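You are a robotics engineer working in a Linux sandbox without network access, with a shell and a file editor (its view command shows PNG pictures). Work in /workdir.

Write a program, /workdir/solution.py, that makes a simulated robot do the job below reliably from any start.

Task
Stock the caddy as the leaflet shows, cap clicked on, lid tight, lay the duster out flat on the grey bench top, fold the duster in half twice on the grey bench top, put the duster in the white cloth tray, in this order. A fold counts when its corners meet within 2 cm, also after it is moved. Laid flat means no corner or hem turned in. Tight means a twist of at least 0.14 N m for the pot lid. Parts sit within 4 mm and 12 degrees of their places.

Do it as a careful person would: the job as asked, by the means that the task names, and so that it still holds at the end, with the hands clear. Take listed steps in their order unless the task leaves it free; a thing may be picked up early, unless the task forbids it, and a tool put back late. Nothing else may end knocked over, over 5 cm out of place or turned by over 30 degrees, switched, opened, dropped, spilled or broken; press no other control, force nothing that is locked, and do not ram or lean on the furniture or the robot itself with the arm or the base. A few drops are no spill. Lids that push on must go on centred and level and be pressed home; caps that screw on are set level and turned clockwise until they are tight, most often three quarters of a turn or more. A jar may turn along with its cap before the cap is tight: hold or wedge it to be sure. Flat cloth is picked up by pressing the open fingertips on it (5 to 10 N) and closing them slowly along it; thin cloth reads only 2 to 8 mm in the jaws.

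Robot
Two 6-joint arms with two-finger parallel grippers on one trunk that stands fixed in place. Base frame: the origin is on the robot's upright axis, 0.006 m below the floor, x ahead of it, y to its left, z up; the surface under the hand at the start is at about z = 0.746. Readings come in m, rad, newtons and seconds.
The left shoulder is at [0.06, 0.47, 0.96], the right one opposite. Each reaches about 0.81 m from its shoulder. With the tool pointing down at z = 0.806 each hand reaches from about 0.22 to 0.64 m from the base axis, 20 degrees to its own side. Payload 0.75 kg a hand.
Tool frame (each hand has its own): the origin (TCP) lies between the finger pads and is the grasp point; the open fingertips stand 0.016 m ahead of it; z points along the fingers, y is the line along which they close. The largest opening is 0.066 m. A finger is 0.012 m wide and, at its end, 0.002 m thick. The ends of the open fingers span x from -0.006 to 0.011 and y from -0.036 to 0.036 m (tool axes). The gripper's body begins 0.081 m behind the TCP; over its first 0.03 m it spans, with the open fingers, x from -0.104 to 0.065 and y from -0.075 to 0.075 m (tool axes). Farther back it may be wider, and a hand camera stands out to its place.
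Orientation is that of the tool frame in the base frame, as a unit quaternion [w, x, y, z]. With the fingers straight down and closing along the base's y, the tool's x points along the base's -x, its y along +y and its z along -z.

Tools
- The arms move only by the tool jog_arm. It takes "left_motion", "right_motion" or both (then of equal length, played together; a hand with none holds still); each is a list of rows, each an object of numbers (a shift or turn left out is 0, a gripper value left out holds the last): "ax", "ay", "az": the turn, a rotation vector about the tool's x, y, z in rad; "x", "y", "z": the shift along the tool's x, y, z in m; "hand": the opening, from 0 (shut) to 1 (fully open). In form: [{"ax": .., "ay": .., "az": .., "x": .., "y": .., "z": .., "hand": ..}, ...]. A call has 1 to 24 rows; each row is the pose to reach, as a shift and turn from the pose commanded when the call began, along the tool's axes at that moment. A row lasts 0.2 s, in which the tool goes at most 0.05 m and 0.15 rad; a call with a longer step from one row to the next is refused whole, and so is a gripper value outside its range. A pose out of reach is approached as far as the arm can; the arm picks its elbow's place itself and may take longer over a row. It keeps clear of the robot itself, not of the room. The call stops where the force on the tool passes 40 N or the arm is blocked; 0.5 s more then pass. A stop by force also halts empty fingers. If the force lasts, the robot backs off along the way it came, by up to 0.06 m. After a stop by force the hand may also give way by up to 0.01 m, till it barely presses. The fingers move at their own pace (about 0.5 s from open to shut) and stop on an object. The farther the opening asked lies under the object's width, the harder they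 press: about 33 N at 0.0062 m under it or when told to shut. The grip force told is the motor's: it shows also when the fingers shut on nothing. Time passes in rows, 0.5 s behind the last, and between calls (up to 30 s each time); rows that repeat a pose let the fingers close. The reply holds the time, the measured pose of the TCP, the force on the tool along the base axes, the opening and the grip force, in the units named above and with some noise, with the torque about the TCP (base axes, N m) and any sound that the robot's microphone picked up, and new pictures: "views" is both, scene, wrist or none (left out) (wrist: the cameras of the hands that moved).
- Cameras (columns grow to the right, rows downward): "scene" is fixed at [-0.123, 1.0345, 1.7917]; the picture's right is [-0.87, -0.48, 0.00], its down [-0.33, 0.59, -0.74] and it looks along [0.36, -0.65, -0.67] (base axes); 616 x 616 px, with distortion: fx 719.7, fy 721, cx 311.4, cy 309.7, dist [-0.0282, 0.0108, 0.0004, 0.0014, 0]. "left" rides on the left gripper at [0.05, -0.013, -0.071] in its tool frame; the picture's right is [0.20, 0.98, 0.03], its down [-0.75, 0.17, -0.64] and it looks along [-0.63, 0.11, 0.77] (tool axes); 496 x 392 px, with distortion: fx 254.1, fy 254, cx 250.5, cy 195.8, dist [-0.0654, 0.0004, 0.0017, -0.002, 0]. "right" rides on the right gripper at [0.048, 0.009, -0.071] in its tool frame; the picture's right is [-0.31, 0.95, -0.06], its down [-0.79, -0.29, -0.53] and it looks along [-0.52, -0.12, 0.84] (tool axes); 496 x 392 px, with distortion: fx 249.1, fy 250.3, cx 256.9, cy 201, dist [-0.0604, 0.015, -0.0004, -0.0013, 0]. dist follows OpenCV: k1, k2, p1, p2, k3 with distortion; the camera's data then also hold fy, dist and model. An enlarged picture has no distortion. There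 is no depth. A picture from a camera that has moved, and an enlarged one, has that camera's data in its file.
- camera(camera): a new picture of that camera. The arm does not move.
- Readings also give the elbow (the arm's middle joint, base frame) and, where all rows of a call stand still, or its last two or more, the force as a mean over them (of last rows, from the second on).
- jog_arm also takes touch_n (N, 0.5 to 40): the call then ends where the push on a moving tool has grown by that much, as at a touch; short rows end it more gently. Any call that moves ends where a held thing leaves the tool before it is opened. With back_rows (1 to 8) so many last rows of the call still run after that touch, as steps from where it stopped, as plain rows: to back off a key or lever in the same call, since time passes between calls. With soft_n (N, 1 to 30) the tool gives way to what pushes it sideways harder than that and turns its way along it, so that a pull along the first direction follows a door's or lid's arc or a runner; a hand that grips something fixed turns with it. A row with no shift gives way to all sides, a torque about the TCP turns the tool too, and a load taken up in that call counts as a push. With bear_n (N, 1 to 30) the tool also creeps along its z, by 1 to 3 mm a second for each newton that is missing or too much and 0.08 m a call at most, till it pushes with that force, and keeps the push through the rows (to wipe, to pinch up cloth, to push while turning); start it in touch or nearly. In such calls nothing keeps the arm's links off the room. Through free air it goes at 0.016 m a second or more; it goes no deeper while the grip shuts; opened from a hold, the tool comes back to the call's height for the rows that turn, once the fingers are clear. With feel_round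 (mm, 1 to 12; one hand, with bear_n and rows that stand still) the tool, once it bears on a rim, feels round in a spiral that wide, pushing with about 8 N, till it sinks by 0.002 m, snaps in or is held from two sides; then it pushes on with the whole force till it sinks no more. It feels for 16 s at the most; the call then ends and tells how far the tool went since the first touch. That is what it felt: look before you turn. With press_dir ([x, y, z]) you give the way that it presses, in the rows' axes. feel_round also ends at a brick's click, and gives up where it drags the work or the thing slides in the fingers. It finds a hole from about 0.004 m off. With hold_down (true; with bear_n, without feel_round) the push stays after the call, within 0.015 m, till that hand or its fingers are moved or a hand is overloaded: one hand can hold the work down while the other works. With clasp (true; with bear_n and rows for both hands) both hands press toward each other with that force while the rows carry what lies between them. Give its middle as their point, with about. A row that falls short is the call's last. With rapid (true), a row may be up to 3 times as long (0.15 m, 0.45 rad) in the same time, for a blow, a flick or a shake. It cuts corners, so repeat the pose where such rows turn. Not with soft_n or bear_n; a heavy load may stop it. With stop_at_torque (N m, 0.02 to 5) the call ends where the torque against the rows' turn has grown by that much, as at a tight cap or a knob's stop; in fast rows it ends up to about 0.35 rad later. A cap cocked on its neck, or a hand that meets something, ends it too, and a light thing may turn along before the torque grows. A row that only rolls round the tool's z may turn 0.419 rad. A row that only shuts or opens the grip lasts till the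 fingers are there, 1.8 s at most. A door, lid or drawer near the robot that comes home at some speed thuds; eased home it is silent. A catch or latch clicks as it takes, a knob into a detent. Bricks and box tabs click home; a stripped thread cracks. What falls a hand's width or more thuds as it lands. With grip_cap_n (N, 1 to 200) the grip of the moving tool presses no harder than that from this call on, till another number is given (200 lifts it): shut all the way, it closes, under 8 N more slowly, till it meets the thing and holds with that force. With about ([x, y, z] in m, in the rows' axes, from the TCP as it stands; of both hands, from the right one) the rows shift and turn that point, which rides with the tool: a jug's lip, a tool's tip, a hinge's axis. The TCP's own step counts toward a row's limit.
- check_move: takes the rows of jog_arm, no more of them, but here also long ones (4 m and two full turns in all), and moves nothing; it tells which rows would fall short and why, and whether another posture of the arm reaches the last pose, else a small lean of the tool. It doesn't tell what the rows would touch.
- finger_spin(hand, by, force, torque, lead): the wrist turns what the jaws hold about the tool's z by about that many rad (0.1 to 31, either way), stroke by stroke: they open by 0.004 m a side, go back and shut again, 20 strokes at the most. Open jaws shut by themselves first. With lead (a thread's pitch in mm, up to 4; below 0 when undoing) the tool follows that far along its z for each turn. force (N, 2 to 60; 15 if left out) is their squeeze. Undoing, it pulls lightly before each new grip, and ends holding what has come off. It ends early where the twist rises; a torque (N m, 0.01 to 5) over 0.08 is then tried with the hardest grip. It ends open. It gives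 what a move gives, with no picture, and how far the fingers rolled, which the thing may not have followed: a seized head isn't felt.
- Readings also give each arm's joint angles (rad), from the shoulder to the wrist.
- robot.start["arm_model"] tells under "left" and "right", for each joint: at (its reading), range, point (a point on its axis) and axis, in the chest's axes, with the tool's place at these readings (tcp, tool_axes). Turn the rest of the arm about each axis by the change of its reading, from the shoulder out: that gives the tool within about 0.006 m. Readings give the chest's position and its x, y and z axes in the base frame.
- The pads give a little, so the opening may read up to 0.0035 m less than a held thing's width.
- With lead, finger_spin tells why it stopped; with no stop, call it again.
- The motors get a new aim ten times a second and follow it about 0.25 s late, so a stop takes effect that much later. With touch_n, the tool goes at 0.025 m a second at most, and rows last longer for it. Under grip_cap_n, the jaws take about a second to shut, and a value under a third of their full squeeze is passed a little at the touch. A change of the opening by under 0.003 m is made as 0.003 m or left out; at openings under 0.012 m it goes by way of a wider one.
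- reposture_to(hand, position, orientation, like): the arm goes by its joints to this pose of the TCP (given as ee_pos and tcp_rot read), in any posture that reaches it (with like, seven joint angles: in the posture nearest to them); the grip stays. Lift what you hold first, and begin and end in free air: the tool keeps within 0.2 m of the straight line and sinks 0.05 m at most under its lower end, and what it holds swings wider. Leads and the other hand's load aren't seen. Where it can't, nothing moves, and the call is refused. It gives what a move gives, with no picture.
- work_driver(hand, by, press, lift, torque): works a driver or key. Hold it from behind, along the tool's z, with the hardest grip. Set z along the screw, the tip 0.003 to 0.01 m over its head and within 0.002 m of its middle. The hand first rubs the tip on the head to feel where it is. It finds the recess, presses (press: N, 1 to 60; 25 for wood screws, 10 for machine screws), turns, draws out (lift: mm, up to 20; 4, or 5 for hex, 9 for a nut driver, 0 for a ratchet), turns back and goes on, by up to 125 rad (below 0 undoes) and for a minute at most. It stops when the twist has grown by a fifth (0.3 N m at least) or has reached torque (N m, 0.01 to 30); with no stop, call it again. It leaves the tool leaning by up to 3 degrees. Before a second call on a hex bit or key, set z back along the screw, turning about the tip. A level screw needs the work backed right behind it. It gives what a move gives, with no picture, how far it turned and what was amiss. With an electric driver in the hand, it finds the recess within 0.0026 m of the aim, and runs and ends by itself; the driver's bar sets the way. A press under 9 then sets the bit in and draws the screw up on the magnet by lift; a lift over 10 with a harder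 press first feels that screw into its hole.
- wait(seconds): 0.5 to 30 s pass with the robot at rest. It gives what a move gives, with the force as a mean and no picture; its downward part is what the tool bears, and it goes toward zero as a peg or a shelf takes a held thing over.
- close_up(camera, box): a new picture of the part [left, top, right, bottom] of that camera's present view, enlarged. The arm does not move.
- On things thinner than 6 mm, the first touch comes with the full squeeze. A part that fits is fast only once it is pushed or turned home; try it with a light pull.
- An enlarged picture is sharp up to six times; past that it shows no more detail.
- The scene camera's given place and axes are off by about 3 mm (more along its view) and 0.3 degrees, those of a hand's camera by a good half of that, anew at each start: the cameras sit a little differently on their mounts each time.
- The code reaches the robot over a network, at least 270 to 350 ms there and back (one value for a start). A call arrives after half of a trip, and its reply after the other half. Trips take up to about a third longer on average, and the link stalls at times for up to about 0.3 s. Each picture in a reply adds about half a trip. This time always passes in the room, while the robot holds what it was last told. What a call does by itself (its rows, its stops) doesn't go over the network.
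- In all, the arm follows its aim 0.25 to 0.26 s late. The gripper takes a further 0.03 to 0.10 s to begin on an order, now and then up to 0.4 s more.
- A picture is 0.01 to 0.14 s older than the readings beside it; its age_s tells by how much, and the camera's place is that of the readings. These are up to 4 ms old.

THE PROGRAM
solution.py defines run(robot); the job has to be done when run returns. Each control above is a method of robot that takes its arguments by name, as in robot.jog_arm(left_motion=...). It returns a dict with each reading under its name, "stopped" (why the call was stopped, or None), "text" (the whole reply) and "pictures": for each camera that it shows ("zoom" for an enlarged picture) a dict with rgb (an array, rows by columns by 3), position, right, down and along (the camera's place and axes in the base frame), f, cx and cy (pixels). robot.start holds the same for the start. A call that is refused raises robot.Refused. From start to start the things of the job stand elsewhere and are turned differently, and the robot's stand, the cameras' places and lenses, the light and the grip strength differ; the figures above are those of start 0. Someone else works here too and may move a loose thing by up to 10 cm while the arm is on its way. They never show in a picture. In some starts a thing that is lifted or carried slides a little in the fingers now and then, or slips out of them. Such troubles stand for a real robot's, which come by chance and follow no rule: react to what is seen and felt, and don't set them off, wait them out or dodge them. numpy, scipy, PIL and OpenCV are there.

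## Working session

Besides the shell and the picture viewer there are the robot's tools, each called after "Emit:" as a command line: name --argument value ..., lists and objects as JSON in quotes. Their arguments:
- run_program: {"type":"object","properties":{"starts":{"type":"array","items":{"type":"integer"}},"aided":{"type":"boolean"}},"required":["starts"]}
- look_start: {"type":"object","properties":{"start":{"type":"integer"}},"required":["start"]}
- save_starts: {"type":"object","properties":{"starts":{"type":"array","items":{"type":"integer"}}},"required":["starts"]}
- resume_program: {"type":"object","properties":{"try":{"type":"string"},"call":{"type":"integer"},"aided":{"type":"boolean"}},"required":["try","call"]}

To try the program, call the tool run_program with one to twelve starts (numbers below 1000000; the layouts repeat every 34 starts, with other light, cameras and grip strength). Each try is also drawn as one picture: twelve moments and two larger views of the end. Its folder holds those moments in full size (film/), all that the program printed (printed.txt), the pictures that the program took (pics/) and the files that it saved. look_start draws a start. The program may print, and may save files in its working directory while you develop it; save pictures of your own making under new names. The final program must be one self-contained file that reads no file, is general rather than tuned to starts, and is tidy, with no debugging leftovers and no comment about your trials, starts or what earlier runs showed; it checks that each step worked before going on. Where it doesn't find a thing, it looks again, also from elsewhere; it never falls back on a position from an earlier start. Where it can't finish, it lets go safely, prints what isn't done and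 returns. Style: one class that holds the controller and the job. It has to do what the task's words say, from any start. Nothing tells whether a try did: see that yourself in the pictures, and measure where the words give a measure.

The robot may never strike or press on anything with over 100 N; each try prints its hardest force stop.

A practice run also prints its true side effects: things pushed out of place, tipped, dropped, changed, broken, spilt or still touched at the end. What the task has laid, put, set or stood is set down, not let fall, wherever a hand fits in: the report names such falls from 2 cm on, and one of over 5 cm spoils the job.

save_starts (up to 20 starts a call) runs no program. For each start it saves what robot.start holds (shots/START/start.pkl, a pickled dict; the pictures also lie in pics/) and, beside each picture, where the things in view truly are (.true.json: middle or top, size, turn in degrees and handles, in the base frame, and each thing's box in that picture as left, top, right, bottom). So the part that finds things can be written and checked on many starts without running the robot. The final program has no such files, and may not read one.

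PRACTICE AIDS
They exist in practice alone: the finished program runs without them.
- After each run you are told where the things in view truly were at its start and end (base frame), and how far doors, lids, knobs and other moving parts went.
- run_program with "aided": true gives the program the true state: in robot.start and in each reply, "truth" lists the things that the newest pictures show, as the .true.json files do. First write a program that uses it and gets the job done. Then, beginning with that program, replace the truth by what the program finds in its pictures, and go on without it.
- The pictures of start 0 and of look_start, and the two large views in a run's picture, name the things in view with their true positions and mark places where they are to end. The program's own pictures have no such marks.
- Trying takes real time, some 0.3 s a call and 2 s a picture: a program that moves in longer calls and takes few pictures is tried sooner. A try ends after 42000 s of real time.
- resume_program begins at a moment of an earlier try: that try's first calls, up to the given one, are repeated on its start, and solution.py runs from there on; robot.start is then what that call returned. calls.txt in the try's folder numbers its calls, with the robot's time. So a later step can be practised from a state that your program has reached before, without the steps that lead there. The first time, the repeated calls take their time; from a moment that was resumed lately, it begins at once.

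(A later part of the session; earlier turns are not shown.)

Emit:
run_program --starts '[126,127,128,129,130,131,132,133,134,135,137,155]' --aided true

```text
start 126: the program ran to its end; ended at 1183 s after 638 calls; force stops 1, the hardest at 52 N; side effects: none; picture: runs/129_start126/film.png
truly, at the start (base frame, m): care caddy middle [0.549, 0.237, 0.748], turned -66.0 degrees; spray can middle [0.36, 0.155, 0.783], turned -85.0 degrees; grease pot middle [0.385, -0.016, 0.759], turned 133.0 degrees; oil bottle middle [0.335, 0.226, 0.783], turned -168.0 degrees; wire brush middle [0.359, -0.419, 0.751], turned -125.0 degrees; brass rod middle [0.314, -0.427, 0.747], turned 54.0 degrees; polishing stone middle [0.268, -0.429, 0.739], turned -146.0 degrees; can cap middle [0.454, 0.021, 0.746], turned -89.0 degrees; pot lid middle [0.554, 0.083, 0.739], turned -14.0 degrees; duster middle [0.5, -0.1, 0.751], its own corners [[0.404, -0.048, 0.738], [0.411, -0.162, 0.737], [0.569, -0.096, 0.734], [0.549, 0.019, 0.757]], 28% lying open; grey bench top top [0.595, -0.101, 0.733], turned -95.0 degrees; white cloth tray top [0.662, -0.322, 0.737], turned -93.0 degrees; tool rest middle [0.379, -0.41, 0.739], turned -125.0 degrees
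truly, at the end (base frame, m): care caddy middle [0.531, 0.219, 0.748], turned -59.0 degrees; spray can middle [0.514, 0.284, 0.79], turned -80.0 degrees; grease pot middle [0.576, 0.177, 0.766], turned 8.0 degrees; oil bottle middle [0.544, 0.233, 0.79], turned -175.0 degrees; wire brush middle [0.471, 0.259, 0.796], turned 75.0 degrees; brass rod middle [0.502, 0.208, 0.795], turned -114.0 degrees; polishing stone middle [0.532, 0.156, 0.79], turned 31.0 degrees; can cap middle [0.514, 0.284, 0.834], turned -71.0 degrees; pot lid middle [0.576, 0.177, 0.79], turned 157.0 degrees; duster middle [0.65, -0.328, 0.741], its own corners [[0.588, -0.237, 0.74], [0.595, -0.239, 0.739], [0.588, -0.243, 0.738], [0.583, -0.25, 0.748]], 26% lying open; grey bench top top [0.595, -0.101, 0.733], turned -95.0 degrees; white cloth tray top [0.662, -0.322, 0.737], turned -93.0 degrees; tool rest middle [0.382, -0.406, 0.739], turned -127.0 degrees; cloth tray middle [0.662, -0.322, 0.745], turned -93.0 degrees

start 127: the program ran to its end; ended at 1296 s after 686 calls; force stops 0; side effects: none; picture: runs/129_start127/film.png
truly, at the start (base frame, m): care caddy middle [0.518, 0.249, 0.76], turned -74.0 degrees; spray can middle [0.381, 0.37, 0.796], turned -9.0 degrees; grease pot middle [0.303, 0.07, 0.771], turned 112.0 degrees; oil bottle middle [0.371, -0.135, 0.795], turned -174.0 degrees; wire brush middle [0.429, -0.452, 0.764], turned 117.0 degrees; brass rod middle [0.383, -0.44, 0.762], turned -63.0 degrees; polishing stone middle [0.342, -0.428, 0.751], turned 13.0 degrees; can cap middle [0.419, 0.019, 0.759], turned 130.0 degrees; pot lid middle [0.333, 0.244, 0.752], turned 163.0 degrees; duster middle [0.492, -0.08, 0.763], its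 own corners [[0.401, 0.005, 0.746], [0.403, -0.134, 0.746], [0.571, -0.084, 0.746], [0.519, 0.036, 0.746]], 29% lying open; grey bench top top [0.595, -0.076, 0.745], turned -84.0 degrees; white cloth tray top [0.681, -0.416, 0.749], turned -91.0 degrees; tool rest middle [0.428, -0.46, 0.751], turned -63.0 degrees; cloth tray middle [0.681, -0.416, 0.758], turned -91.0 degrees
truly, at the end (base frame, m): care caddy middle [0.567, 0.254, 0.76], turned -97.0 degrees; spray can middle [0.593, 0.315, 0.803], turned -19.0 degrees; grease pot middle [0.577, 0.193, 0.778], turned -32.0 degrees; oil bottle middle [0.585, 0.256, 0.802], turned -85.0 degrees; wire brush middle [0.543, 0.321, 0.808], turned 84.0 degrees; brass rod middle [0.537, 0.262, 0.807], turned 38.0 degrees; polishing stone middle [0.529, 0.199, 0.802], turned -9.0 degrees; can cap middle [0.593, 0.315, 0.846], turned 154.0 degrees; pot lid middle [0.577, 0.193, 0.802], turned -91.0 degrees; duster middle [0.673, -0.417, 0.753], its own corners [[0.619, -0.327, 0.75], [0.612, -0.337, 0.757], [0.619, -0.323, 0.753], [0.619, -0.327, 0.752]], 26% lying open; grey bench top top [0.595, -0.076, 0.745], turned -84.0 degrees; white cloth tray top [0.681, -0.416, 0.749], turned -91.0 degrees; leaflet middle [0.782, 0.234, 0.878], turned -80.0 degrees

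start 128: the program ran to its end; ended at 86 s after 88 calls; force stops 0; side effects: none; picture: runs/129_start128/film.png
truly, at the start (base frame, m): care caddy middle [0.148, 0.706, 0.756], turned 11.0 degrees; spray can middle [0.488, 0.589, 0.792], turned -93.0 degrees; grease pot middle [0.233, 0.418, 0.767], turned 137.0 degrees; oil bottle middle [0.367, 0.55, 0.791], turned 168.0 degrees; wire brush middle [0.501, 0.202, 0.757], turned -64.0 degrees; brass rod middle [0.478, 0.162, 0.759], turned 114.0 degrees; polishing stone middle [0.45, 0.126, 0.759], turned -26.0 degrees; pot lid middle [0.394, 0.246, 0.748], turned -98.0 degrees; duster middle [0.457, 0.423, 0.758], its own corners [[0.348, 0.38, 0.742], [0.44, 0.315, 0.744], [0.496, 0.483, 0.742], [0.404, 0.539, 0.742]], 32% lying open; grey bench top top [0.494, 0.471, 0.741], turned -44.0 degrees; white cloth tray top [0.656, 0.24, 0.745], turned -50.0 degrees; tool rest middle [0.495, 0.142, 0.747], turned -64.0 degrees; leaflet middle [0.378, 0.829, 0.874], turned -41.0 degrees
truly, at the end (base frame, m): care caddy middle [0.148, 0.706, 0.756], turned 11.0 degrees; spray can middle [0.488, 0.589, 0.792], turned -93.0 degrees; grease pot middle [0.233, 0.418, 0.767], turned 137.0 degrees; oil bottle middle [0.367, 0.55, 0.791], turned 168.0 degrees; wire brush middle [0.501, 0.202, 0.757], turned -64.0 degrees; brass rod middle [0.478, 0.162, 0.759], turned 114.0 degrees; polishing stone middle [0.45, 0.126, 0.759], turned -26.0 degrees; pot lid middle [0.394, 0.246, 0.748], turned -98.0 degrees; duster middle [0.457, 0.423, 0.758], its own corners [[0.348, 0.38, 0.742], [0.44, 0.315, 0.744], [0.496, 0.483, 0.742], [0.404, 0.539, 0.742]], 32% lying open; grey bench top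 top [0.494, 0.471, 0.741], turned -44.0 degrees; white cloth tray top [0.656, 0.24, 0.745], turned -50.0 degrees; leaflet middle [0.378, 0.829, 0.874], turned -41.0 degrees
Stopped: the right hand's camera doesn't see the caddy. Not done: find the things; put the can in its place; put the oil in its place; put the pot in its place; put the cap in its place; put the lid in its place; tighten the lid; put the brush in its place; put the rod in its place; put the stone in its place; make room for the duster; lay out and fold the duster; put the duster in the tray; put the caddy back.

start 129: the program ran to its end; ended at 1352 s after 706 calls; force stops 0; side effects: none; picture: runs/129_start129/film.png
truly, at the start (base frame, m): care caddy middle [0.604, 0.366, 0.758], turned 89.0 degrees; spray can middle [0.59, 0.12, 0.794], turned -177.0 degrees; grease pot middle [0.505, 0.129, 0.769], turned -20.0 degrees; oil bottle middle [0.411, 0.25, 0.793], turned -174.0 degrees; wire brush middle [0.387, -0.226, 0.756], turned -60.0 degrees; brass rod middle [0.348, -0.247, 0.758], turned -84.0 degrees; polishing stone middle [0.285, -0.275, 0.749], turned -161.0 degrees; can cap middle [0.37, 0.448, 0.756], turned 11.0 degrees; pot lid middle [0.33, -0.046, 0.749], turned -51.0 degrees; duster middle [0.497, -0.055, 0.762], its own corners [[0.388, -0.007, 0.744], [0.417, -0.108, 0.757], [0.57, -0.057, 0.744], [0.544, 0.067, 0.744]], 27% lying open; grey bench top top [0.59, -0.047, 0.743], turned -92.0 degrees; white cloth tray top [0.604, -0.34, 0.747], turned -83.0 degrees; tool rest middle [0.381, -0.294, 0.749], turned -84.0 degrees; cloth tray middle [0.604, -0.34, 0.755], turned -83.0 degrees
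truly, at the end (base frame, m): care caddy middle [0.608, 0.368, 0.758], turned 90.0 degrees; spray can middle [0.59, 0.304, 0.801], turned -161.0 degrees; grease pot middle [0.591, 0.428, 0.776], turned -84.0 degrees; oil bottle middle [0.59, 0.363, 0.8], turned 140.0 degrees; wire brush middle [0.638, 0.303, 0.806], turned 89.0 degrees; brass rod middle [0.64, 0.363, 0.805], turned -161.0 degrees; polishing stone middle [0.636, 0.426, 0.8], turned -90.0 degrees; can cap middle [0.59, 0.304, 0.844], turned -3.0 degrees; pot lid middle [0.591, 0.428, 0.8], turned 102.0 degrees; duster middle [0.623, -0.345, 0.751], its own corners [[0.549, -0.268, 0.748], [0.546, -0.276, 0.753], [0.554, -0.261, 0.755], [0.548, -0.272, 0.749]], 26% lying open; grey bench top top [0.59, -0.047, 0.743], turned -92.0 degrees; white cloth tray top [0.604, -0.34, 0.747], turned -83.0 degrees; cloth tray middle [0.604, -0.34, 0.755], turned -83.0 degrees; tool rest middle [0.381, -0.294, 0.749], turned -84.0 degrees

start 130: the program ran to its end; ended at 1231 s after 664 calls; force stops 0; side effects: none; picture: runs/129_start130/film.png
truly, at the start (base frame, m): care caddy middle [0.518, 0.237, 0.755], turned -115.0 degrees; spray can middle [0.303, -0.062, 0.79], turned 156.0 degrees; grease pot middle [0.563, 0.085, 0.766], turned -96.0 degrees; oil bottle middle [0.369, 0.293, 0.79], turned -158.0 degrees; wire brush middle [0.363, -0.378, 0.759], turned 78.0 degrees; brass rod middle [0.323, -0.378, 0.756], turned 82.0 degrees; polishing stone middle [0.28, -0.363, 0.758], turned 55.0 degrees; can cap middle [0.391, 0.027, 0.753], turned 83.0 degrees; pot lid middle [0.332, 0.197, 0.746], turned -62.0 degrees; duster middle [0.512, -0.149, 0.758], its own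 corners [[0.451, -0.078, 0.74], [0.41, -0.173, 0.741], [0.593, -0.169, 0.74], [0.599, -0.054, 0.74]], 28% lying open; grey bench top top [0.581, -0.076, 0.74], turned -91.0 degrees; white cloth tray top [0.604, -0.379, 0.744], turned -98.0 degrees; tool rest middle [0.346, -0.34, 0.746], turned -98.0 degrees
truly, at the end (base frame, m): care caddy middle [0.51, 0.239, 0.755], turned -99.0 degrees; spray can middle [0.537, 0.301, 0.797], turned -180.0 degrees; grease pot middle [0.519, 0.178, 0.773], turned 163.0 degrees; oil bottle middle [0.529, 0.242, 0.797], turned 146.0 degrees; wire brush middle [0.489, 0.307, 0.802], turned 102.0 degrees; brass rod middle [0.48, 0.248, 0.802], turned -37.0 degrees; polishing stone middle [0.47, 0.186, 0.797], turned 82.0 degrees; can cap middle [0.537, 0.301, 0.841], turned 93.0 degrees; pot lid middle [0.519, 0.178, 0.796], turned 46.0 degrees; duster middle [0.603, -0.391, 0.748], its own corners [[0.558, -0.294, 0.755], [0.563, -0.292, 0.745], [0.561, -0.294, 0.744], [0.554, -0.299, 0.757]], 26% lying open; grey bench top top [0.581, -0.076, 0.74], turned -91.0 degrees; white cloth tray top [0.604, -0.379, 0.744], turned -98.0 degrees; cloth tray middle [0.604, -0.379, 0.752], turned -98.0 degrees; tool rest middle [0.346, -0.34, 0.746], turned -98.0 degrees

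start 131: the program ran to its end; ended at 1272 s after 668 calls; force stops 0; side effects: none; picture: runs/129_start131/film.png
truly, at the start (base frame, m): care caddy middle [0.487, 0.267, 0.76], turned 77.0 degrees; spray can middle [0.592, 0.034, 0.796], turned -100.0 degrees; grease pot middle [0.598, -0.097, 0.771], turned 149.0 degrees; oil bottle middle [0.394, 0.032, 0.795], turned 77.0 degrees; wire brush middle [0.352, -0.396, 0.764], turned -90.0 degrees; brass rod middle [0.317, -0.382, 0.763], turned 78.0 degrees; polishing stone middle [0.264, -0.384, 0.763], turned 68.0 degrees; can cap middle [0.341, -0.064, 0.759], turned -156.0 degrees; pot lid middle [0.416, 0.137, 0.751], turned -8.0 degrees; duster middle [0.48, -0.213, 0.764], its own corners [[0.412, -0.132, 0.746], [0.383, -0.252, 0.746], [0.551, -0.231, 0.746], [0.571, -0.12, 0.751]], 27% lying open; grey bench top top [0.556, -0.187, 0.745], turned -93.0 degrees; white cloth tray top [0.539, -0.569, 0.749], turned -124.0 degrees; tool rest middle [0.326, -0.364, 0.751], turned -94.0 degrees; cloth tray middle [0.539, -0.569, 0.758], turned -124.0 degrees
truly, at the end (base frame, m): care caddy middle [0.484, 0.269, 0.76], turned 76.0 degrees; spray can middle [0.452, 0.212, 0.803], turned -175.0 degrees; grease pot middle [0.482, 0.328, 0.778], turned -35.0 degrees; oil bottle middle [0.466, 0.269, 0.802], turned 26.0 degrees; wire brush middle [0.5, 0.199, 0.808], turned 79.0 degrees; brass rod middle [0.513, 0.258, 0.807], turned 127.0 degrees; polishing stone middle [0.53, 0.317, 0.802], turned 75.0 degrees; can cap middle [0.452, 0.212, 0.846], turned -131.0 degrees; pot lid middle [0.482, 0.328, 0.802], turned 163.0 degrees; duster middle [0.531, -0.58, 0.753],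 its own corners [[0.53, -0.471, 0.758], [0.54, -0.475, 0.753], [0.536, -0.477, 0.752], [0.524, -0.476, 0.763]], 27% lying open; grey bench top top [0.556, -0.187, 0.745], turned -93.0 degrees; white cloth tray top [0.539, -0.569, 0.749], turned -124.0 degrees; cloth tray middle [0.539, -0.569, 0.758], turned -124.0 degrees; tool rest middle [0.325, -0.364, 0.751], turned -94.0 degrees

start 132: the program ran to its end; ended at 1382 s after 690 calls; force stops 0; side effects: none; picture: runs/129_start132/film.png
truly, at the start (base frame, m): care caddy middle [0.5, 0.23, 0.763], turned 65.0 degrees; spray can middle [0.324, 0.216, 0.798], turned 177.0 degrees; grease pot middle [0.561, 0.033, 0.774], turned -165.0 degrees; oil bottle middle [0.366, 0.145, 0.798], turned -167.0 degrees; wire brush middle [0.401, -0.39, 0.767], turned 95.0 degrees; brass rod middle [0.357, -0.375, 0.763], turned -80.0 degrees; polishing stone middle [0.317, -0.36, 0.761], turned -80.0 degrees; can cap middle [0.354, -0.037, 0.761], turned -140.0 degrees; pot lid middle [0.446, 0.024, 0.754], turned -92.0 degrees; duster middle [0.574, -0.165, 0.766], its own corners [[0.479, -0.132, 0.749], [0.511, -0.239, 0.762], [0.65, -0.152, 0.749], [0.627, -0.035, 0.749]], 32% lying open; white cloth tray top [0.674, -0.395, 0.752], turned -110.0 degrees; tool rest middle [0.367, -0.418, 0.754], turned -80.0 degrees
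truly, at the end (base frame, m): care caddy middle [0.47, 0.239, 0.763], turned 88.0 degrees; spray can middle [0.451, 0.175, 0.805], turned -162.0 degrees; grease pot middle [0.452, 0.299, 0.781], turned -50.0 degrees; oil bottle middle [0.452, 0.235, 0.805], turned -44.0 degrees; wire brush middle [0.499, 0.174, 0.811], turned -1.0 degrees; brass rod middle [0.502, 0.233, 0.81], turned 29.0 degrees; polishing stone middle [0.503, 0.297, 0.805], turned -2.0 degrees; can cap middle [0.451, 0.175, 0.849], turned -103.0 degrees; pot lid middle [0.452, 0.299, 0.805], turned 112.0 degrees; duster middle [0.67, -0.406, 0.756], its own corners [[0.628, -0.303, 0.755], [0.631, -0.313, 0.754], [0.627, -0.311, 0.753], [0.623, -0.313, 0.765]], 26% lying open; grey bench top top [0.613, -0.119, 0.748], turned -93.0 degrees; white cloth tray top [0.674, -0.395, 0.752], turned -110.0 degrees; leaflet middle [0.832, 0.159, 0.88], turned -85.0 degrees

start 133: the program ran to its end; ended at 320 s after 181 calls; force stops 0; side effects: none; picture: runs/129_start133/film.png
truly, at the start (base frame, m): care caddy middle [0.618, 0.186, 0.759], turned -55.0 degrees; spray can middle [0.617, 0.463, 0.794], turned -55.0 degrees; grease pot middle [0.425, 0.191, 0.77], turned 18.0 degrees; oil bottle middle [0.396, 0.321, 0.794], turned 83.0 degrees; wire brush middle [0.422, -0.24, 0.762], turned 108.0 degrees; brass rod middle [0.366, -0.245, 0.762], turned -68.0 degrees; polishing stone middle [0.313, -0.239, 0.76], turned -72.0 degrees; can cap middle [0.47, 0.106, 0.757], turned 114.0 degrees; pot lid middle [0.355, 0.198, 0.75], turned 79.0 degrees; duster middle [0.524, -0.08, 0.761], its own corners [[0.447, -0.025, 0.744], [0.443, -0.141, 0.744], [0.6, -0.078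, 0.744], [0.559, 0.03, 0.744]], 30% lying open; grey bench top top [0.626, -0.055, 0.744], turned -95.0 degrees; white cloth tray top [0.647, -0.333, 0.748], turned -108.0 degrees; tool rest middle [0.376, -0.262, 0.75], turned -72.0 degrees
truly, at the end (base frame, m): care caddy middle [0.618, 0.186, 0.759], turned -55.0 degrees; spray can middle [0.596, 0.249, 0.801], turned -76.0 degrees; grease pot middle [0.667, 0.148, 0.777], turned 57.0 degrees; oil bottle middle [0.629, 0.2, 0.801], turned -130.0 degrees; wire brush middle [0.422, -0.24, 0.762], turned 108.0 degrees; brass rod middle [0.366, -0.245, 0.762], turned -68.0 degrees; polishing stone middle [0.313, -0.239, 0.76], turned -72.0 degrees; can cap middle [0.596, 0.249, 0.845], turned 136.0 degrees; pot lid middle [0.667, 0.148, 0.804], turned -147.0 degrees; duster middle [0.524, -0.08, 0.761], its own corners [[0.447, -0.025, 0.744], [0.443, -0.141, 0.744], [0.6, -0.078, 0.744], [0.559, 0.03, 0.744]], 30% lying open; grey bench top top [0.626, -0.055, 0.744], turned -95.0 degrees; white cloth tray top [0.647, -0.333, 0.748], turned -108.0 degrees; tool rest middle [0.376, -0.262, 0.75], turned -72.0 degrees; cloth tray middle [0.647, -0.333, 0.756], turned -108.0 degrees
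Stopped: there is no room to turn the lid. Not done: tighten the lid; put the brush in its place; put the rod in its place; put the stone in its place; make room for the duster; lay out and fold the duster; put the duster in the tray; put the caddy back.

start 134: the program ran to its end; ended at 1576 s after 847 calls; force stops 0; side effects: none; picture: runs/129_start134/film.png
truly, at the start (base frame, m): care caddy middle [0.564, 0.157, 0.755], turned -100.0 degrees; spray can middle [0.378, -0.09, 0.791], turned -135.0 degrees; grease pot middle [0.428, 0.02, 0.766], turned -89.0 degrees; oil bottle middle [0.458, 0.362, 0.79], turned -167.0 degrees; wire brush middle [0.394, -0.372, 0.759], turned 80.0 degrees; brass rod middle [0.351, -0.396, 0.755], turned 87.0 degrees; polishing stone middle [0.306, -0.393, 0.755], turned 87.0 degrees; can cap middle [0.29, 0.068, 0.754], turned 97.0 degrees; pot lid middle [0.585, 0.389, 0.747], turned 87.0 degrees; duster middle [0.531, -0.197, 0.757], its own corners [[0.493, -0.127, 0.741], [0.422, -0.215, 0.741], [0.615, -0.23, 0.741], [0.652, -0.13, 0.755]], 30% lying open; grey bench top top [0.596, -0.145, 0.74], turned -90.0 degrees; white cloth tray top [0.618, -0.476, 0.744], turned -112.0 degrees; tool rest middle [0.363, -0.343, 0.746], turned -93.0 degrees; cloth tray middle [0.618, -0.476, 0.753], turned -112.0 degrees
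truly, at the end (base frame, m): care caddy middle [0.561, 0.151, 0.755], turned -91.0 degrees; spray can middle [0.58, 0.216, 0.798], turned -113.0 degrees; grease pot middle [0.579, 0.092, 0.773], turned -160.0 degrees; oil bottle middle [0.58, 0.156, 0.797], turned 62.0 degrees; wire brush middle [0.531, 0.217, 0.803], turned -13.0 degrees; brass rod middle [0.529, 0.158, 0.802], turned -54.0 degrees; polishing stone middle [0.527, 0.095, 0.797], turned -2.0 degrees; can cap middle [0.58, 0.216, 0.841], turned 111.0 degrees; pot lid middle [0.579, 0.092, 0.797], turned -91.0 degrees; duster middle [0.614, -0.483, 0.748], its own corners [[0.587, -0.376, 0.752], [0.602, -0.379, 0.746], [0.598, -0.378, 0.745], [0.587, -0.389, 0.77]], 27% lying open; grey bench top top [0.596, -0.145, 0.74], turned -90.0 degrees; white cloth tray top [0.618, -0.476, 0.744], turned -112.0 degrees; cloth tray middle [0.618, -0.476, 0.753], turned -112.0 degrees; tool rest middle [0.36, -0.343, 0.746], turned -93.0 degrees

start 135: the program ran to its end; ended at 1325 s after 689 calls; force stops 0; side effects: none; picture: runs/129_start135/film.png
truly, at the start (base frame, m): care caddy middle [0.454, 0.259, 0.759], turned -99.0 degrees; spray can middle [0.585, 0.242, 0.795], turned -17.0 degrees; grease pot middle [0.322, 0.254, 0.77], turned 94.0 degrees; oil bottle middle [0.527, 0.432, 0.794], turned 1.0 degrees; wire brush middle [0.333, -0.36, 0.763], turned -90.0 degrees; brass rod middle [0.289, -0.371, 0.762], turned -92.0 degrees; polishing stone middle [0.244, -0.377, 0.762], turned -94.0 degrees; can cap middle [0.365, 0.082, 0.758], turned -137.0 degrees; pot lid middle [0.436, 0.098, 0.75], turned -177.0 degrees; duster middle [0.483, -0.095, 0.762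], its own corners [[0.435, -0.016, 0.745], [0.381, -0.118, 0.748], [0.538, -0.113, 0.745], [0.558, 0.023, 0.745]], 32% lying open; grey bench top top [0.555, -0.065, 0.744], turned -95.0 degrees; white cloth tray top [0.599, -0.365, 0.748], turned -110.0 degrees; tool rest middle [0.278, -0.387, 0.75], turned -87.0 degrees
truly, at the end (base frame, m): care caddy middle [0.649, 0.382, 0.759], turned -129.0 degrees; spray can middle [0.704, 0.421, 0.802], turned -19.0 degrees; grease pot middle [0.625, 0.326, 0.777], turned -147.0 degrees; oil bottle middle [0.667, 0.375, 0.801], turned -112.0 degrees; wire brush middle [0.666, 0.451, 0.807], turned 55.0 degrees; brass rod middle [0.627, 0.406, 0.806], turned -99.0 degrees; polishing stone middle [0.598, 0.349, 0.8], turned -39.0 degrees; can cap middle [0.704, 0.421, 0.845], turned -111.0 degrees; pot lid middle [0.625, 0.326, 0.801], turned -140.0 degrees; duster middle [0.571, -0.366, 0.752], its own corners [[0.545, -0.262, 0.751], [0.542, -0.262, 0.75], [0.54, -0.266, 0.749], [0.539, -0.271, 0.762]], 26% lying open; grey bench top top [0.555, -0.065, 0.744], turned -95.0 degrees; white cloth tray top [0.599, -0.365, 0.748], turned -110.0 degrees; cloth tray middle [0.599, -0.365, 0.757], turned -110.0 degrees; tool rest middle [0.303, -0.38, 0.75], turned -89.0 degrees

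start 137: the program ran to its end; ended at 1992 s after 1092 calls; force stops 0; side effects: none; picture: runs/129_start137/film.png
truly, at the start (base frame, m): care caddy middle [0.513, 0.212, 0.756], turned -91.0 degrees; spray can middle [0.39, 0.393, 0.792], turned -151.0 degrees; grease pot middle [0.378, 0.129, 0.767], turned 153.0 degrees; oil bottle middle [0.536, 0.396, 0.791], turned 115.0 degrees; wire brush middle [0.392, -0.287, 0.76], turned -106.0 degrees; brass rod middle [0.349, -0.27, 0.759], turned 78.0 degrees; polishing stone middle [0.304, -0.289, 0.755], turned 76.0 degrees; can cap middle [0.353, -0.014, 0.754], turned 99.0 degrees; pot lid middle [0.381, -0.121, 0.747], turned 28.0 degrees; duster middle [0.554, -0.073, 0.759], its own corners [[0.469, -0.009, 0.742], [0.477, -0.124, 0.759], [0.623, -0.083, 0.742], [0.597, 0.039, 0.742]], 29% lying open; white cloth tray top [0.532, -0.421, 0.745], turned -106.0 degrees; tool rest middle [0.35, -0.245, 0.747], turned -104.0 degrees; cloth tray middle [0.532, -0.421, 0.753], turned -106.0 degrees
truly, at the end (base frame, m): care caddy middle [0.587, 0.35, 0.756], turned -95.0 degrees; spray can middle [0.611, 0.413, 0.798], turned -165.0 degrees; grease pot middle [0.601, 0.292, 0.774], turned -23.0 degrees; oil bottle middle [0.606, 0.355, 0.798], turned 51.0 degrees; wire brush middle [0.561, 0.417, 0.804], turned -27.0 degrees; brass rod middle [0.558, 0.359, 0.803], turned -9.0 degrees; polishing stone middle [0.552, 0.297, 0.798], turned -5.0 degrees; can cap middle [0.611, 0.413, 0.842], turned 132.0 degrees; pot lid middle [0.601, 0.292, 0.798], turned -167.0 degrees; duster middle [0.411, 0.046, 0.744], its own corners [[0.527, -0.134, 0.751], [0.549, 0.213, 0.75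], [0.277, 0.224, 0.744], [0.3, -0.085, 0.746]], 91% lying open; grey bench top top [0.595, -0.093, 0.741], turned -88.0 degrees; white cloth tray top [0.532, -0.421, 0.745], turned -106.0 degrees; cloth tray middle [0.532, -0.421, 0.753], turned -106.0 degrees; tool rest middle [0.358, -0.242, 0.747], turned -104.0 degrees
Stopped: 'time'. Not done: lay out and fold the duster; put the duster in the tray; put the caddy back.

start 155: the program ran to its end; ended at 1358 s after 701 calls; force stops 0; side effects: none; picture: runs/129_start155/film.png
truly, at the start (base frame, m): care caddy middle [0.579, 0.294, 0.764], turned -71.0 degrees; spray can middle [0.299, 0.215, 0.799], turned -45.0 degrees; grease pot middle [0.338, 0.314, 0.775], turned -128.0 degrees; oil bottle middle [0.577, 0.492, 0.799], turned 111.0 degrees; wire brush middle [0.404, -0.386, 0.767], turned 33.0 degrees; brass rod middle [0.361, -0.372, 0.767], turned 29.0 degrees; polishing stone middle [0.318, -0.353, 0.755], turned 72.0 degrees; can cap middle [0.446, 0.224, 0.762], turned 164.0 degrees; pot lid middle [0.349, -0.005, 0.755], turned 118.0 degrees; duster middle [0.55, 0.009, 0.766], its own corners [[0.466, 0.067, 0.75], [0.468, -0.051, 0.762], [0.632, 0.004, 0.75], [0.581, 0.129, 0.75]], 29% lying open; white cloth tray top [0.597, -0.369, 0.753], turned -88.0 degrees; tool rest middle [0.397, -0.374, 0.755], turned -147.0 degrees
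truly, at the end (base frame, m): care caddy middle [0.614, 0.302, 0.764], turned -81.0 degrees; spray can middle [0.622, 0.368, 0.806], turned -17.0 degrees; grease pot middle [0.639, 0.246, 0.782], turned -131.0 degrees; oil bottle middle [0.631, 0.31, 0.806], turned 21.0 degrees; wire brush middle [0.573, 0.36, 0.812], turned 98.0 degrees; brass rod middle [0.583, 0.302, 0.811], turned -56.0 degrees; polishing stone middle [0.595, 0.237, 0.806], turned 98.0 degrees; can cap middle [0.622, 0.368, 0.85], turned 176.0 degrees; pot lid middle [0.639, 0.246, 0.806], turned -109.0 degrees; duster middle [0.599, -0.485, 0.761], its own corners [[0.536, -0.402, 0.757], [0.537, -0.403, 0.755], [0.537, -0.405, 0.754], [0.531, -0.415, 0.758]], 24% lying open; grey bench top top [0.595, -0.015, 0.749], turned -87.0 degrees; white cloth tray top [0.597, -0.369, 0.753], turned -88.0 degrees; cloth tray middle [0.597, -0.369, 0.761], turned -88.0 degrees; tool rest middle [0.399, -0.374, 0.755], turned -147.0 degrees; leaflet middle [0.783, 0.284, 0.881], turned -87.0 degrees
```

```bash
cd /workdir && cat tmp/n.sh && bash tmp/n.sh '129_*' 'FAILED|>>.*(stopped|force)' 190 | head -70
```

```text
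#!/bin/bash
# usage: n.sh RUNGLOB 'regex' [width]
for d in /workdir/runs/$1; do echo "== $(basename $d)"; grep -E "$2" $d/notes.txt | sed -e "s/('vs truth', /(/" -e 's/  */ /g' | cut -c1-${3:-170}; done
== 129_start126
[313 559.6] >> jog_arm stopped in row 3 (right hand): the force on the tool passed its limit at 52 N (the readings are from after the stop); the commanded pose is now the measured one | 
[624 1164.2] FAILED return_caddy a way leads out of reach
== 129_start127
[270 482.0] >> jog_arm stopped in row 5 (left hand): the torque grew by the amount asked; the commanded pose is now the measured one | 
== 129_start128
[18 14.7] FAILED prepare the right hand's camera doesn't see the caddy
[40 35.4] FAILED prepare the right hand's camera doesn't see the caddy
[62 56.2] FAILED prepare the right hand's camera doesn't see the caddy
[84 76.7] FAILED prepare the right hand's camera doesn't see the caddy
== 129_start129
[259 466.0] >> jog_arm stopped in row 8 (left hand): the torque grew by the amount asked; the commanded pose is now the measured one | 
== 129_start130
[267 478.2] >> jog_arm stopped in row 8 (left hand): the torque grew by the amount asked; the commanded pose is now the measured one | 
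[650 1212.2] FAILED return_caddy a way leads out of reach
== 129_start131
== 129_start132
[109 186.2] FAILED ('pot',) the pot is not where it was
== 129_start133
[169 303.2] FAILED tighten_lid there is no room to turn the lid
[172 307.8] FAILED tighten_lid there is no room to turn the lid
[175 311.9] FAILED tighten_lid there is no room to turn the lid
[178 316.0] FAILED tighten_lid there is no room to turn the lid
== 129_start134
[126 217.7] FAILED ('cap',) the cap is not where it was
[817 1527.1] FAILED return_caddy a way leads out of reach
== 129_start135
== 129_start137
== 129_start155
```

```bash
cd /workdir && grep -n "MARK folded" runs/129_start155/notes.txt; sed -n '/MARK folded/,$p' runs/129_start155/notes.txt | cut -c1-260
```

```text
342:[652 1259.0] MARK folded real 2346 cpu 51
[652 1259.0] MARK folded real 2346 cpu 51
[655 1264.1] tray 0.1947 ('vs truth', [9.7, -108.7, 0.5], -88.0, 0) 92.527
[658 1269.9] cloth area 0.263 sides [174. 145. 180. 145.] dent 7 | (0.26, 20) [[595, 74, 3], [598, 73, 2], [597, 72, 1], [599, 73, 13]] ('GAP', [10, 1, 3, 12, 3, 11])
[660 1275.1] aim right [5.07 3.23] 1.0
[668 1292.9] cloth area 0.265 sides [183. 143. 180. 142.] dent 7 | (0.26, 19) [[351, -28, 3], [352, -26, 2], [353, -26, 1], [351, -27, 12]] ('GAP', [9, 1, 2, 11, 3, 10])
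[668 1292.9] tow 0.018 [array([ 0.47, -0.13]), array([ 0.55, -0.26]), array([ 0.62, -0.4 ]), array([ 0.6 , -0.56])] lean 0.0
[670 1298.2] aim right [-1.54  0.67] 1.0
[674 1307.4] pinch right 0.048 3.0 0.0092 [ 5.   3.9 -2.4] [ 0.51 -1.95 -0.42] [ 471.81 -125.28] lean 0.1
[675 1307.4]    SNAP gripped [[351, -17, 3], [352, -15, 2], [353, -16, 1], [352, -19, 14]] [0.066, 0.0092] [304, 4]
[681 1323.5] cloth area 0.231 sides [164. 139. 160. 138.] dent 9 | (0.24, 33) [[533, -405, 8], [534, -406, 6], [534, -408, 5], [528, -418, 9]] ('GAP', [13, 2, 2, 12, 4, 13])
[681 1323.5] in tray -0.0158
[681 1323.5] MARK away real 2473 cpu 54
[683 1327.6] track [0.43] True [-0.1 -0.7 -0. ] ('vs truth', [-0.9, -0.6, -0.0], -74.0, 0)
[686 1334.7] closed left lid 0.046
[687 1339.2] towed lid [ 0.02 -0.13  0.  ] [11.93  1.5  -0.55] [-10.5   9.8   4.1]
[693 1347.5] search_caddy [0.56] True [0.62 0.3  0.75]
[694 1347.5] search_caddy [0.55] True [0.62 0.3  0.75]
[695 1347.5] search_caddy [0.14] False [0.53 0.33 0.8 ]
[696 1347.5] search_caddy [0.14] False [0.59 0.39 0.79]
[697 1347.5]    now [0.62 0.3  0.75] [('can', 0.806, 0, -17.0), ('oil', 0.806, 0, 21.0), ('cap', 0.85, 0, 176.0), ('lid', 0.806, 0, -109.0), ('pot', 0.782, 0, -131.0), ('caddy', 0.764, 0, -81.0)]
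[697 1347.5] MARK end real 2499 cpu 55
```

```bash
cd /workdir && export PYTHONPATH=$PYTHONPATH:. && grep -h "tray" runs/129_start155/notes.txt | cut -c1-200; ls runs/129_start155/ | grep tray; python tmp/show.py 3 500 runs/129_start155/fit_*tray.jpg runs/129_start155/fit_681_cloth.jpg; grep -h "\] tray " runs/12[4-9]_*/notes.txt | cut -c1-100 | awk '{print $4,$7,$8}' | tr '\n' ';'
```

```text
[10 7.7] confirm tray scene 0.6419 0.986 [ 599.16 -372.83  748.03] 92.345 ('vs truth', [4.7, 0.1, 0.5], -88.0, 0)
[11 7.7] confirm tray scene 0.235 0.2757 [ 361.91 -493.37  748.03] 2.7315 ('vs truth', [-231.6, -122.4, 0.5], -88.0, 0)
[414 784.4] tray 0.2614 ('vs truth', [29.2, 7.6, 0.5], -88.0, 0) -178.3951
[655 1264.1] tray 0.1947 ('vs truth', [9.7, -108.7, 0.5], -88.0, 0) 92.527
[681 1323.5] in tray -0.0158
fit_010_006_tray.jpg
fit_011_007_tray.jpg
fit_414_071_tray.jpg
fit_414_072_tray.jpg
fit_655_115_tray.jpg
fit_655_116_tray.jpg
0.0694 [-153.9, 128.4,;0.5377 [-4.4, -0.7,;0.8928 [-5.4, -3.7,;0.576 [1.5, -1.4,;0.4858 [1.2, -1.5,;0.9623 [3.0, -0.6,;0.5438 [0.4, -0.3,;1.2453 [-1.0, -0.4,;1.0975 [-0.5, -0.2,;0.7433 [-5.6, -1.2,;0.7153 [2.6, 0.7,;0.8963 [-6.7, -1.0,;0.6002 [-6.9, -1.1,;0.7343 [-5.1, -2.2,;0.303 [5.2, -1.5,;0.3474 [5.4, -1.3,;0.3472 [-20.3, 7.9,;0.3862 [4.1, -0.1,;0.7621 [-1.9, 0.1,;0.7071 [3.1, -0.8,;0.6805 [3.2, -0.8,;0.5698 [3.2, -0.9,;0.7534 [-0.1, -0.6,;0.6546 [-0.1, -0.5,;0.8364 [5.0, 0.4,;0.5248 [-4.8, -0.9,;0.6655 [-4.3, -0.9,;0.3845 [0.1, -0.9,;0.2685 [0.2, -1.1,;0.6927 [-0.8, -1.3,;0.8058 [-0.9, -1.4,;1.1284 [-4.0, -0.9,;1.2098 [-4.0, -1.0,;1.0853 [-3.9, -1.0,;0.9189 [3.8, 0.7,;0.9324 [3.7, 0.7,;1.2924 [1.5, 0.4,;1.295 [1.5, 0.4,;0.4303 [-4.4, -0.2,;0.209 [19.9, 2.4,;0.8829 [3.6, -0.3,;0.6383 [3.5, -0.3,;1.0459 [-7.1, 0.4,;0.835 [-7.4, -0.1,;0.8467 [3.2, 0.4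,;0.9092 [3.1, 0.3,;0.5364 [-4.3, -1.5,;0.5418 [-4.1, -1.6,;0.3647 [-2.1, -1.7,;0.1981 [-31.6, 9.3,;0.8222 [1.9, -0.8,;0.2614 [29.2, 7.6,;0.1947 [9.7, -108.7,;
```

View /workdir/tmp/o.png

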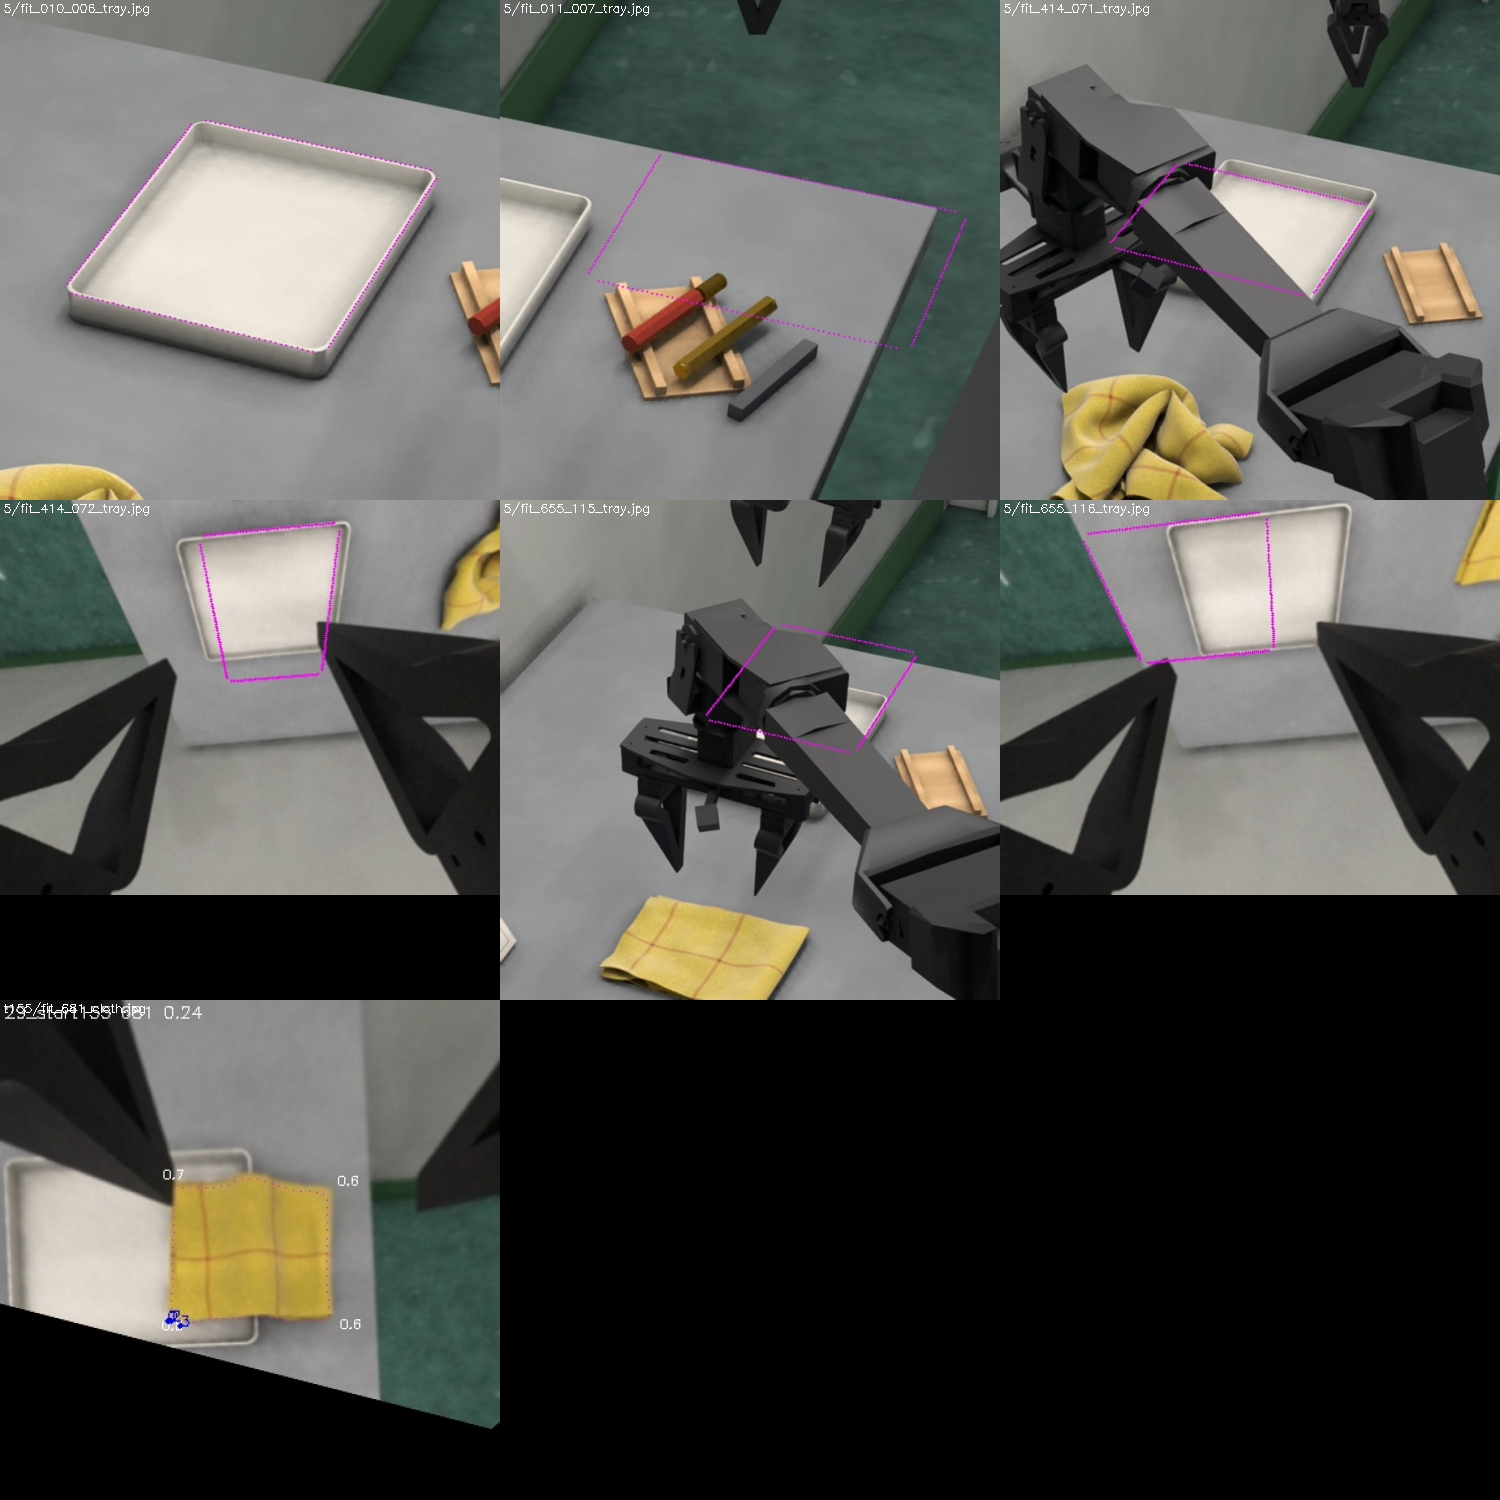

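```bash
cd /workdir && python dev/show.py outline_of match_pattern agreement polish likely_poses fit_pose tint look hover level_grid sample
```

```text
def outline_of(name, close=False):
    """The function that gives a thing's edges for a place of the eye."""
    if close and name in BARS:
        return lambda eye: [(points, directions, {"brass": "any", "red": "maroon"}.get(colour, colour))
                            for points, directions, colour in bar_outline(name, eye)]
    if close and name in BANDS:
        return lambda eye: close_outline(name, eye)
    if name in BANDS:
        return lambda eye: band_outline(BANDS[name], eye)
    if name in BARS:
        return lambda eye: bar_outline(name, eye)
    if name == "caddy":
        return caddy_outline
    if name == "leaflet":
        board = np.array([EX, unit(LEAFLET_RISE), 0 * UP])
        edges = (frame_outline((box_corners((0.138, 0.069, 0)) + [0.13, 0.0655, 0]) @ board, "blue") * 2
                 + frame_outline(box_corners((LEAFLET_WIDTH, length(LEAFLET_RISE), 0)) @ board
                                 + LEAFLET_RISE / 2, "any"))
    elif name == "tray":
        edges = frame_outline(box_corners(TRAY_SIZE), "light")
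    else:
        edges = frame_outline(box_corners(REST_PLATE), "wood") + [
            edge for side in (-1, 1) for edge in frame_outline(box_corners(REST_RAIL) + side * RAIL_AT * EX, "any")[1::2]]
    return lambda eye: edges
def match_pattern(chart, grid, pattern, half, yaws, allowed=True):
    """For each yaw the best place of a level pattern in a chart: (score, pose), the best first."""
    local = level_grid(np.zeros(3), half, grid[0, 1, 0] - grid[0, 0, 0])
    found = []
    for yaw in yaws:
        x, y, _ = np.moveaxis(local @ about_z(yaw), -1, 0)
        weights = pattern(x, y).astype(np.float32)
        score = cv2.filter2D(chart.astype(np.float32), -1, weights / weights[weights > 0].sum(),
                             borderType=cv2.BORDER_CONSTANT)
        best = np.unravel_index((score + 9 * allowed).argmax(), score.shape)
        found.append((score[best], pose(about_z(yaw), grid[best])))
    return sorted(found, key=lambda entry: -entry[0])
def agreement(view, outline, frames, gap):
    """For each of some like poses, how well an outline lies on edges with its colours inside."""
    eye, scores = carry(inverse(frames[0]), view["eye"]), [np.zeros((len(frames), 1))]
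    shown = [np.ones((len(frames), 1))]
    gap = max(gap, 1.2 * length(eye) / view["lens"][0, 0])
    for points, directions, colour in outline(eye):
        across = gap * unit(np.cross(eye - points, directions))
        inner, outer = (project(view, side @ frames[:, :3, :3].transpose(0, 2, 1) + frames[:, None, :3, 3])
                        for side in (points + across, points - across))
        score = contrast(sample(view["image"], inner), sample(view["image"], outer))
        if colour != "any":
            score *= sample(tint(view, colour), inner)
        if colour in HUES:
            score *= 1 - 0.7 * sample(tint(view, colour), outer)
        shown.append(in_picture(view, inner) & in_picture(view, outer))
        scores.append(score * shown[-1])
    return np.hstack(scores).mean(1) / max(np.hstack(shown)[0].mean(), 0.7)
def polish(views, outline, start, spread, pivot):
    """Search at random round a pose for the one that agrees best with some views: (score, pose)."""
    random, to_pivot = np.random.default_rng(0), pose(np.eye(3), pivot)
    middle, shape = np.zeros(6), np.eye(6)
    for gap in (0.003, 0.0025, 0.002, 0.0015, 0.0012, 0.001, 0.0008, 0.0007, 0.0007):
        draws = middle + np.vstack([np.zeros(6), random.normal(size=(200, 6)) @ np.linalg.cholesky(shape).T])
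        frames = start @ to_pivot @ np.array([nudge(draw * spread) for draw in draws]) @ inverse(to_pivot)
        scores = np.mean([agreement(view, outline, frames, gap) for view in views], 0)
        order = np.argsort(0.002 * (draws ** 2).sum(1) - scores)
        best = draws[order[:20]]
        middle, shape = best.mean(0), 0.15 * shape + 0.85 * np.cov(best.T)
    return scores[order[0]], frames[order[0]]
def likely_poses(view, outline, centres, yaws, gap):
    """The poses, the best first, at which an outline has its colours inside and not outside."""
    tiles = np.unique(np.round(centres[:, 0] / 0.1) * 1000 + np.round(centres[:, 1] / 0.1), return_inverse=True)[1]
    found = []
    for tile, yaw in itertools.product(np.unique(tiles), yaws):
        spots, rotation = centres[tiles == tile], about_z(yaw)
        eye = (view["eye"] - spots.mean(0)) @ rotation
        edges = outline(eye)
        stride = max(1, sum(len(edge[0]) for edge in edges) // 45)
        scores = []
        for points, directions, colour in edges:
            across = gap * unit(np.cross(eye - points, directions))
            pixels = [project(view, spots[:, None] + side[::stride] @ rotation.T)
                      for side in (points + across, points - across)]
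            inner, outer = (sample(view["image"] if colour == "any" else tint(view, colour), side) for side in pixels)
            step = 3 * length(inner - outer) if colour == "any" else inner - outer
            scores.append(np.clip(step * (3 if colour in ("light", "blue") else 1), -1, 1)
                          * in_picture(view, pixels[0]) * in_picture(view, pixels[1]))
        score = np.hstack(scores).mean(1) if scores else np.zeros(1)
        found.append((score.max(), pose(rotation, spots[score.argmax()])))
    distinct = []
    for score, frame in sorted(found, key=lambda entry: -entry[0])[:200]:
        if all(length(frame[:3, 3] - other[:3, 3]) > 0.025 for _, other in distinct):
            distinct.append((score, frame))
    return distinct
def fit_pose(views, outline, start, spread, reaches, pivot=(0.0, 0.0, 0.0), noise=0.001):
    """Fit a thing's pose to its edges in some views.

    spread tells how far the pose may be from start: three turns about the pivot
    and three shifts, in the thing's own axes.  Gives the pose, for each view the
    share of the outline that was found, and the information matrix.
    """
    six, spread = np.zeros(6), np.maximum(spread, 1e-6)
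    to_pivot = pose(np.eye(3), pivot)
    frame, shares, information = start, [0.0] * len(views), np.eye(6)
    for reach in reaches:
        traces = []
        for index, view in enumerate(views):
            edges = outline(carry(inverse(frame), view["eye"]))
            if edges:
                traces.append((index, view, *trace_edges(view, frame, edges, reach)))
        for _ in range(4):
            information, pull = np.diag(spread ** -2.0), -six / spread ** 2
            for index, view, local, planes, weight in traces:
                error = ((carry(frame, local) - view["eye"]) * planes).sum(1)
                pixel = length(frame[:3, 3] - view["eye"]) / view["lens"][0, 0]
                shares[index] = np.mean((weight > 0.3) & (np.abs(error) < 0.0005 + 0.7 * pixel))
                weight = weight / (1 + (error / (0.3 * reach + 0.3 * pixel)) ** 2) ** 2 / noise ** 2
                normals = planes @ frame[:3, :3]
                rates = np.hstack([np.cross(local - pivot, normals), normals])
                information += rates.T @ (rates * weight[:, None])
                pull -= rates.T @ (weight * error)
            six = six + np.linalg.solve(information, pull)
            frame = start @ to_pivot @ nudge(six) @ inverse(to_pivot)
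    return frame, np.array(shares), information
def tint(view, colour):
    """How well each pixel fits a colour, from 0 to 1."""
    if colour not in view:
        hue, saturation, value = cv2.split(view["hsv"])
        if colour == "black":
            share = ramp(value, 0.48, 0.34) * ramp(saturation * value, 0.14, 0.08)
        elif colour == "light":
            share = 2 * np.clip(value * (1 - saturation) - 0.8, 0, 1)
        elif colour == "grey":
            share = ramp(value, 0.45, 0.62) * ramp(saturation, 0.2, 0.1)
        elif colour == "slate":
            share = ramp(value, 0.08, 0.16) * ramp(value, 1.25, 1.05) * ramp(saturation, 0.3, 0.15)
        else:
            middle, spread, least = HUES[colour]
            saturation = saturation + 0.3 * np.maximum(value - 1.5, 0)
            share = (ramp(np.abs((hue - middle + 180) % 360 - 180), spread + 4, spread - 4)
                     * ramp(saturation, least - 0.07, least + 0.07) * ramp(saturation * value, 0.03, 0.08))
            if colour == "blue":
                share = share * saturation * value
                strong = share[share > 0.15]
                share = np.minimum(share / (np.percentile(strong, 80) if strong.size > 30 else 1.0), 1.2)
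        view[colour] = share.astype(np.float32)
    return view[colour]
    def look(self, camera, points=None, margin=6):
        """A new view of a camera: all of it, or enlarged on some points."""
        if points is None:
            picture = self.call("camera", camera=camera)["pictures"][camera]
        else:
            size = np.array(self.wide[camera]["rgb"].shape[1::-1])
            pixels = np.clip(self.wide_pixels(camera, points), 0, size)
            half = np.clip(np.ptp(pixels, axis=0) / 2 + margin, size / 12, size / 2 - 1)
            middle = np.clip((pixels.min(0) + pixels.max(0)) / 2, half, size - 1 - half)
            box = [int(value) for value in np.r_[middle - half, middle + half]]
            picture = self.call("close_up", camera=camera, box=box)["pictures"]["zoom"]
        grey = self.grey[camera, points is not None]
        if camera == "scene":
            return make_view(picture, self.scene_frame, grey)
        tool = camera_pose(picture) @ inverse(self.told_mount[camera])
        self.q[camera] = self.sharpen(camera, self.q[camera], tool)
        return make_view(picture, self.camera_frame(camera), grey)
    def hover(self, hand, target, distance, yaw=0.0):
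        q = self.outlook(hand, target, distance, yaw)
        if q is not None:
            self.travel(hand, q, OPENING)
        return q is not None
def level_grid(centre, half, cell):
    """Points on a level square; the first index runs along y, the second along x."""
    steps = np.arange(-round(half / cell), round(half / cell) + 1) * cell
    x, y = np.meshgrid(steps, steps)
    return np.stack([x, y, 0 * x], -1) + centre
def sample(image, pixels):
    """The image at an array of pixel positions; 0 outside of it."""
    count = pixels.size // 2
    table = np.resize(np.clip(pixels, -9, 9999).astype(np.float32), (count // 256 + 1, 256, 2))
    values = cv2.remap(image, table, None, cv2.INTER_LINEAR).reshape(-1, *image.shape[2:])
    return values[:count].reshape(pixels.shape[:-1] + image.shape[2:])
```

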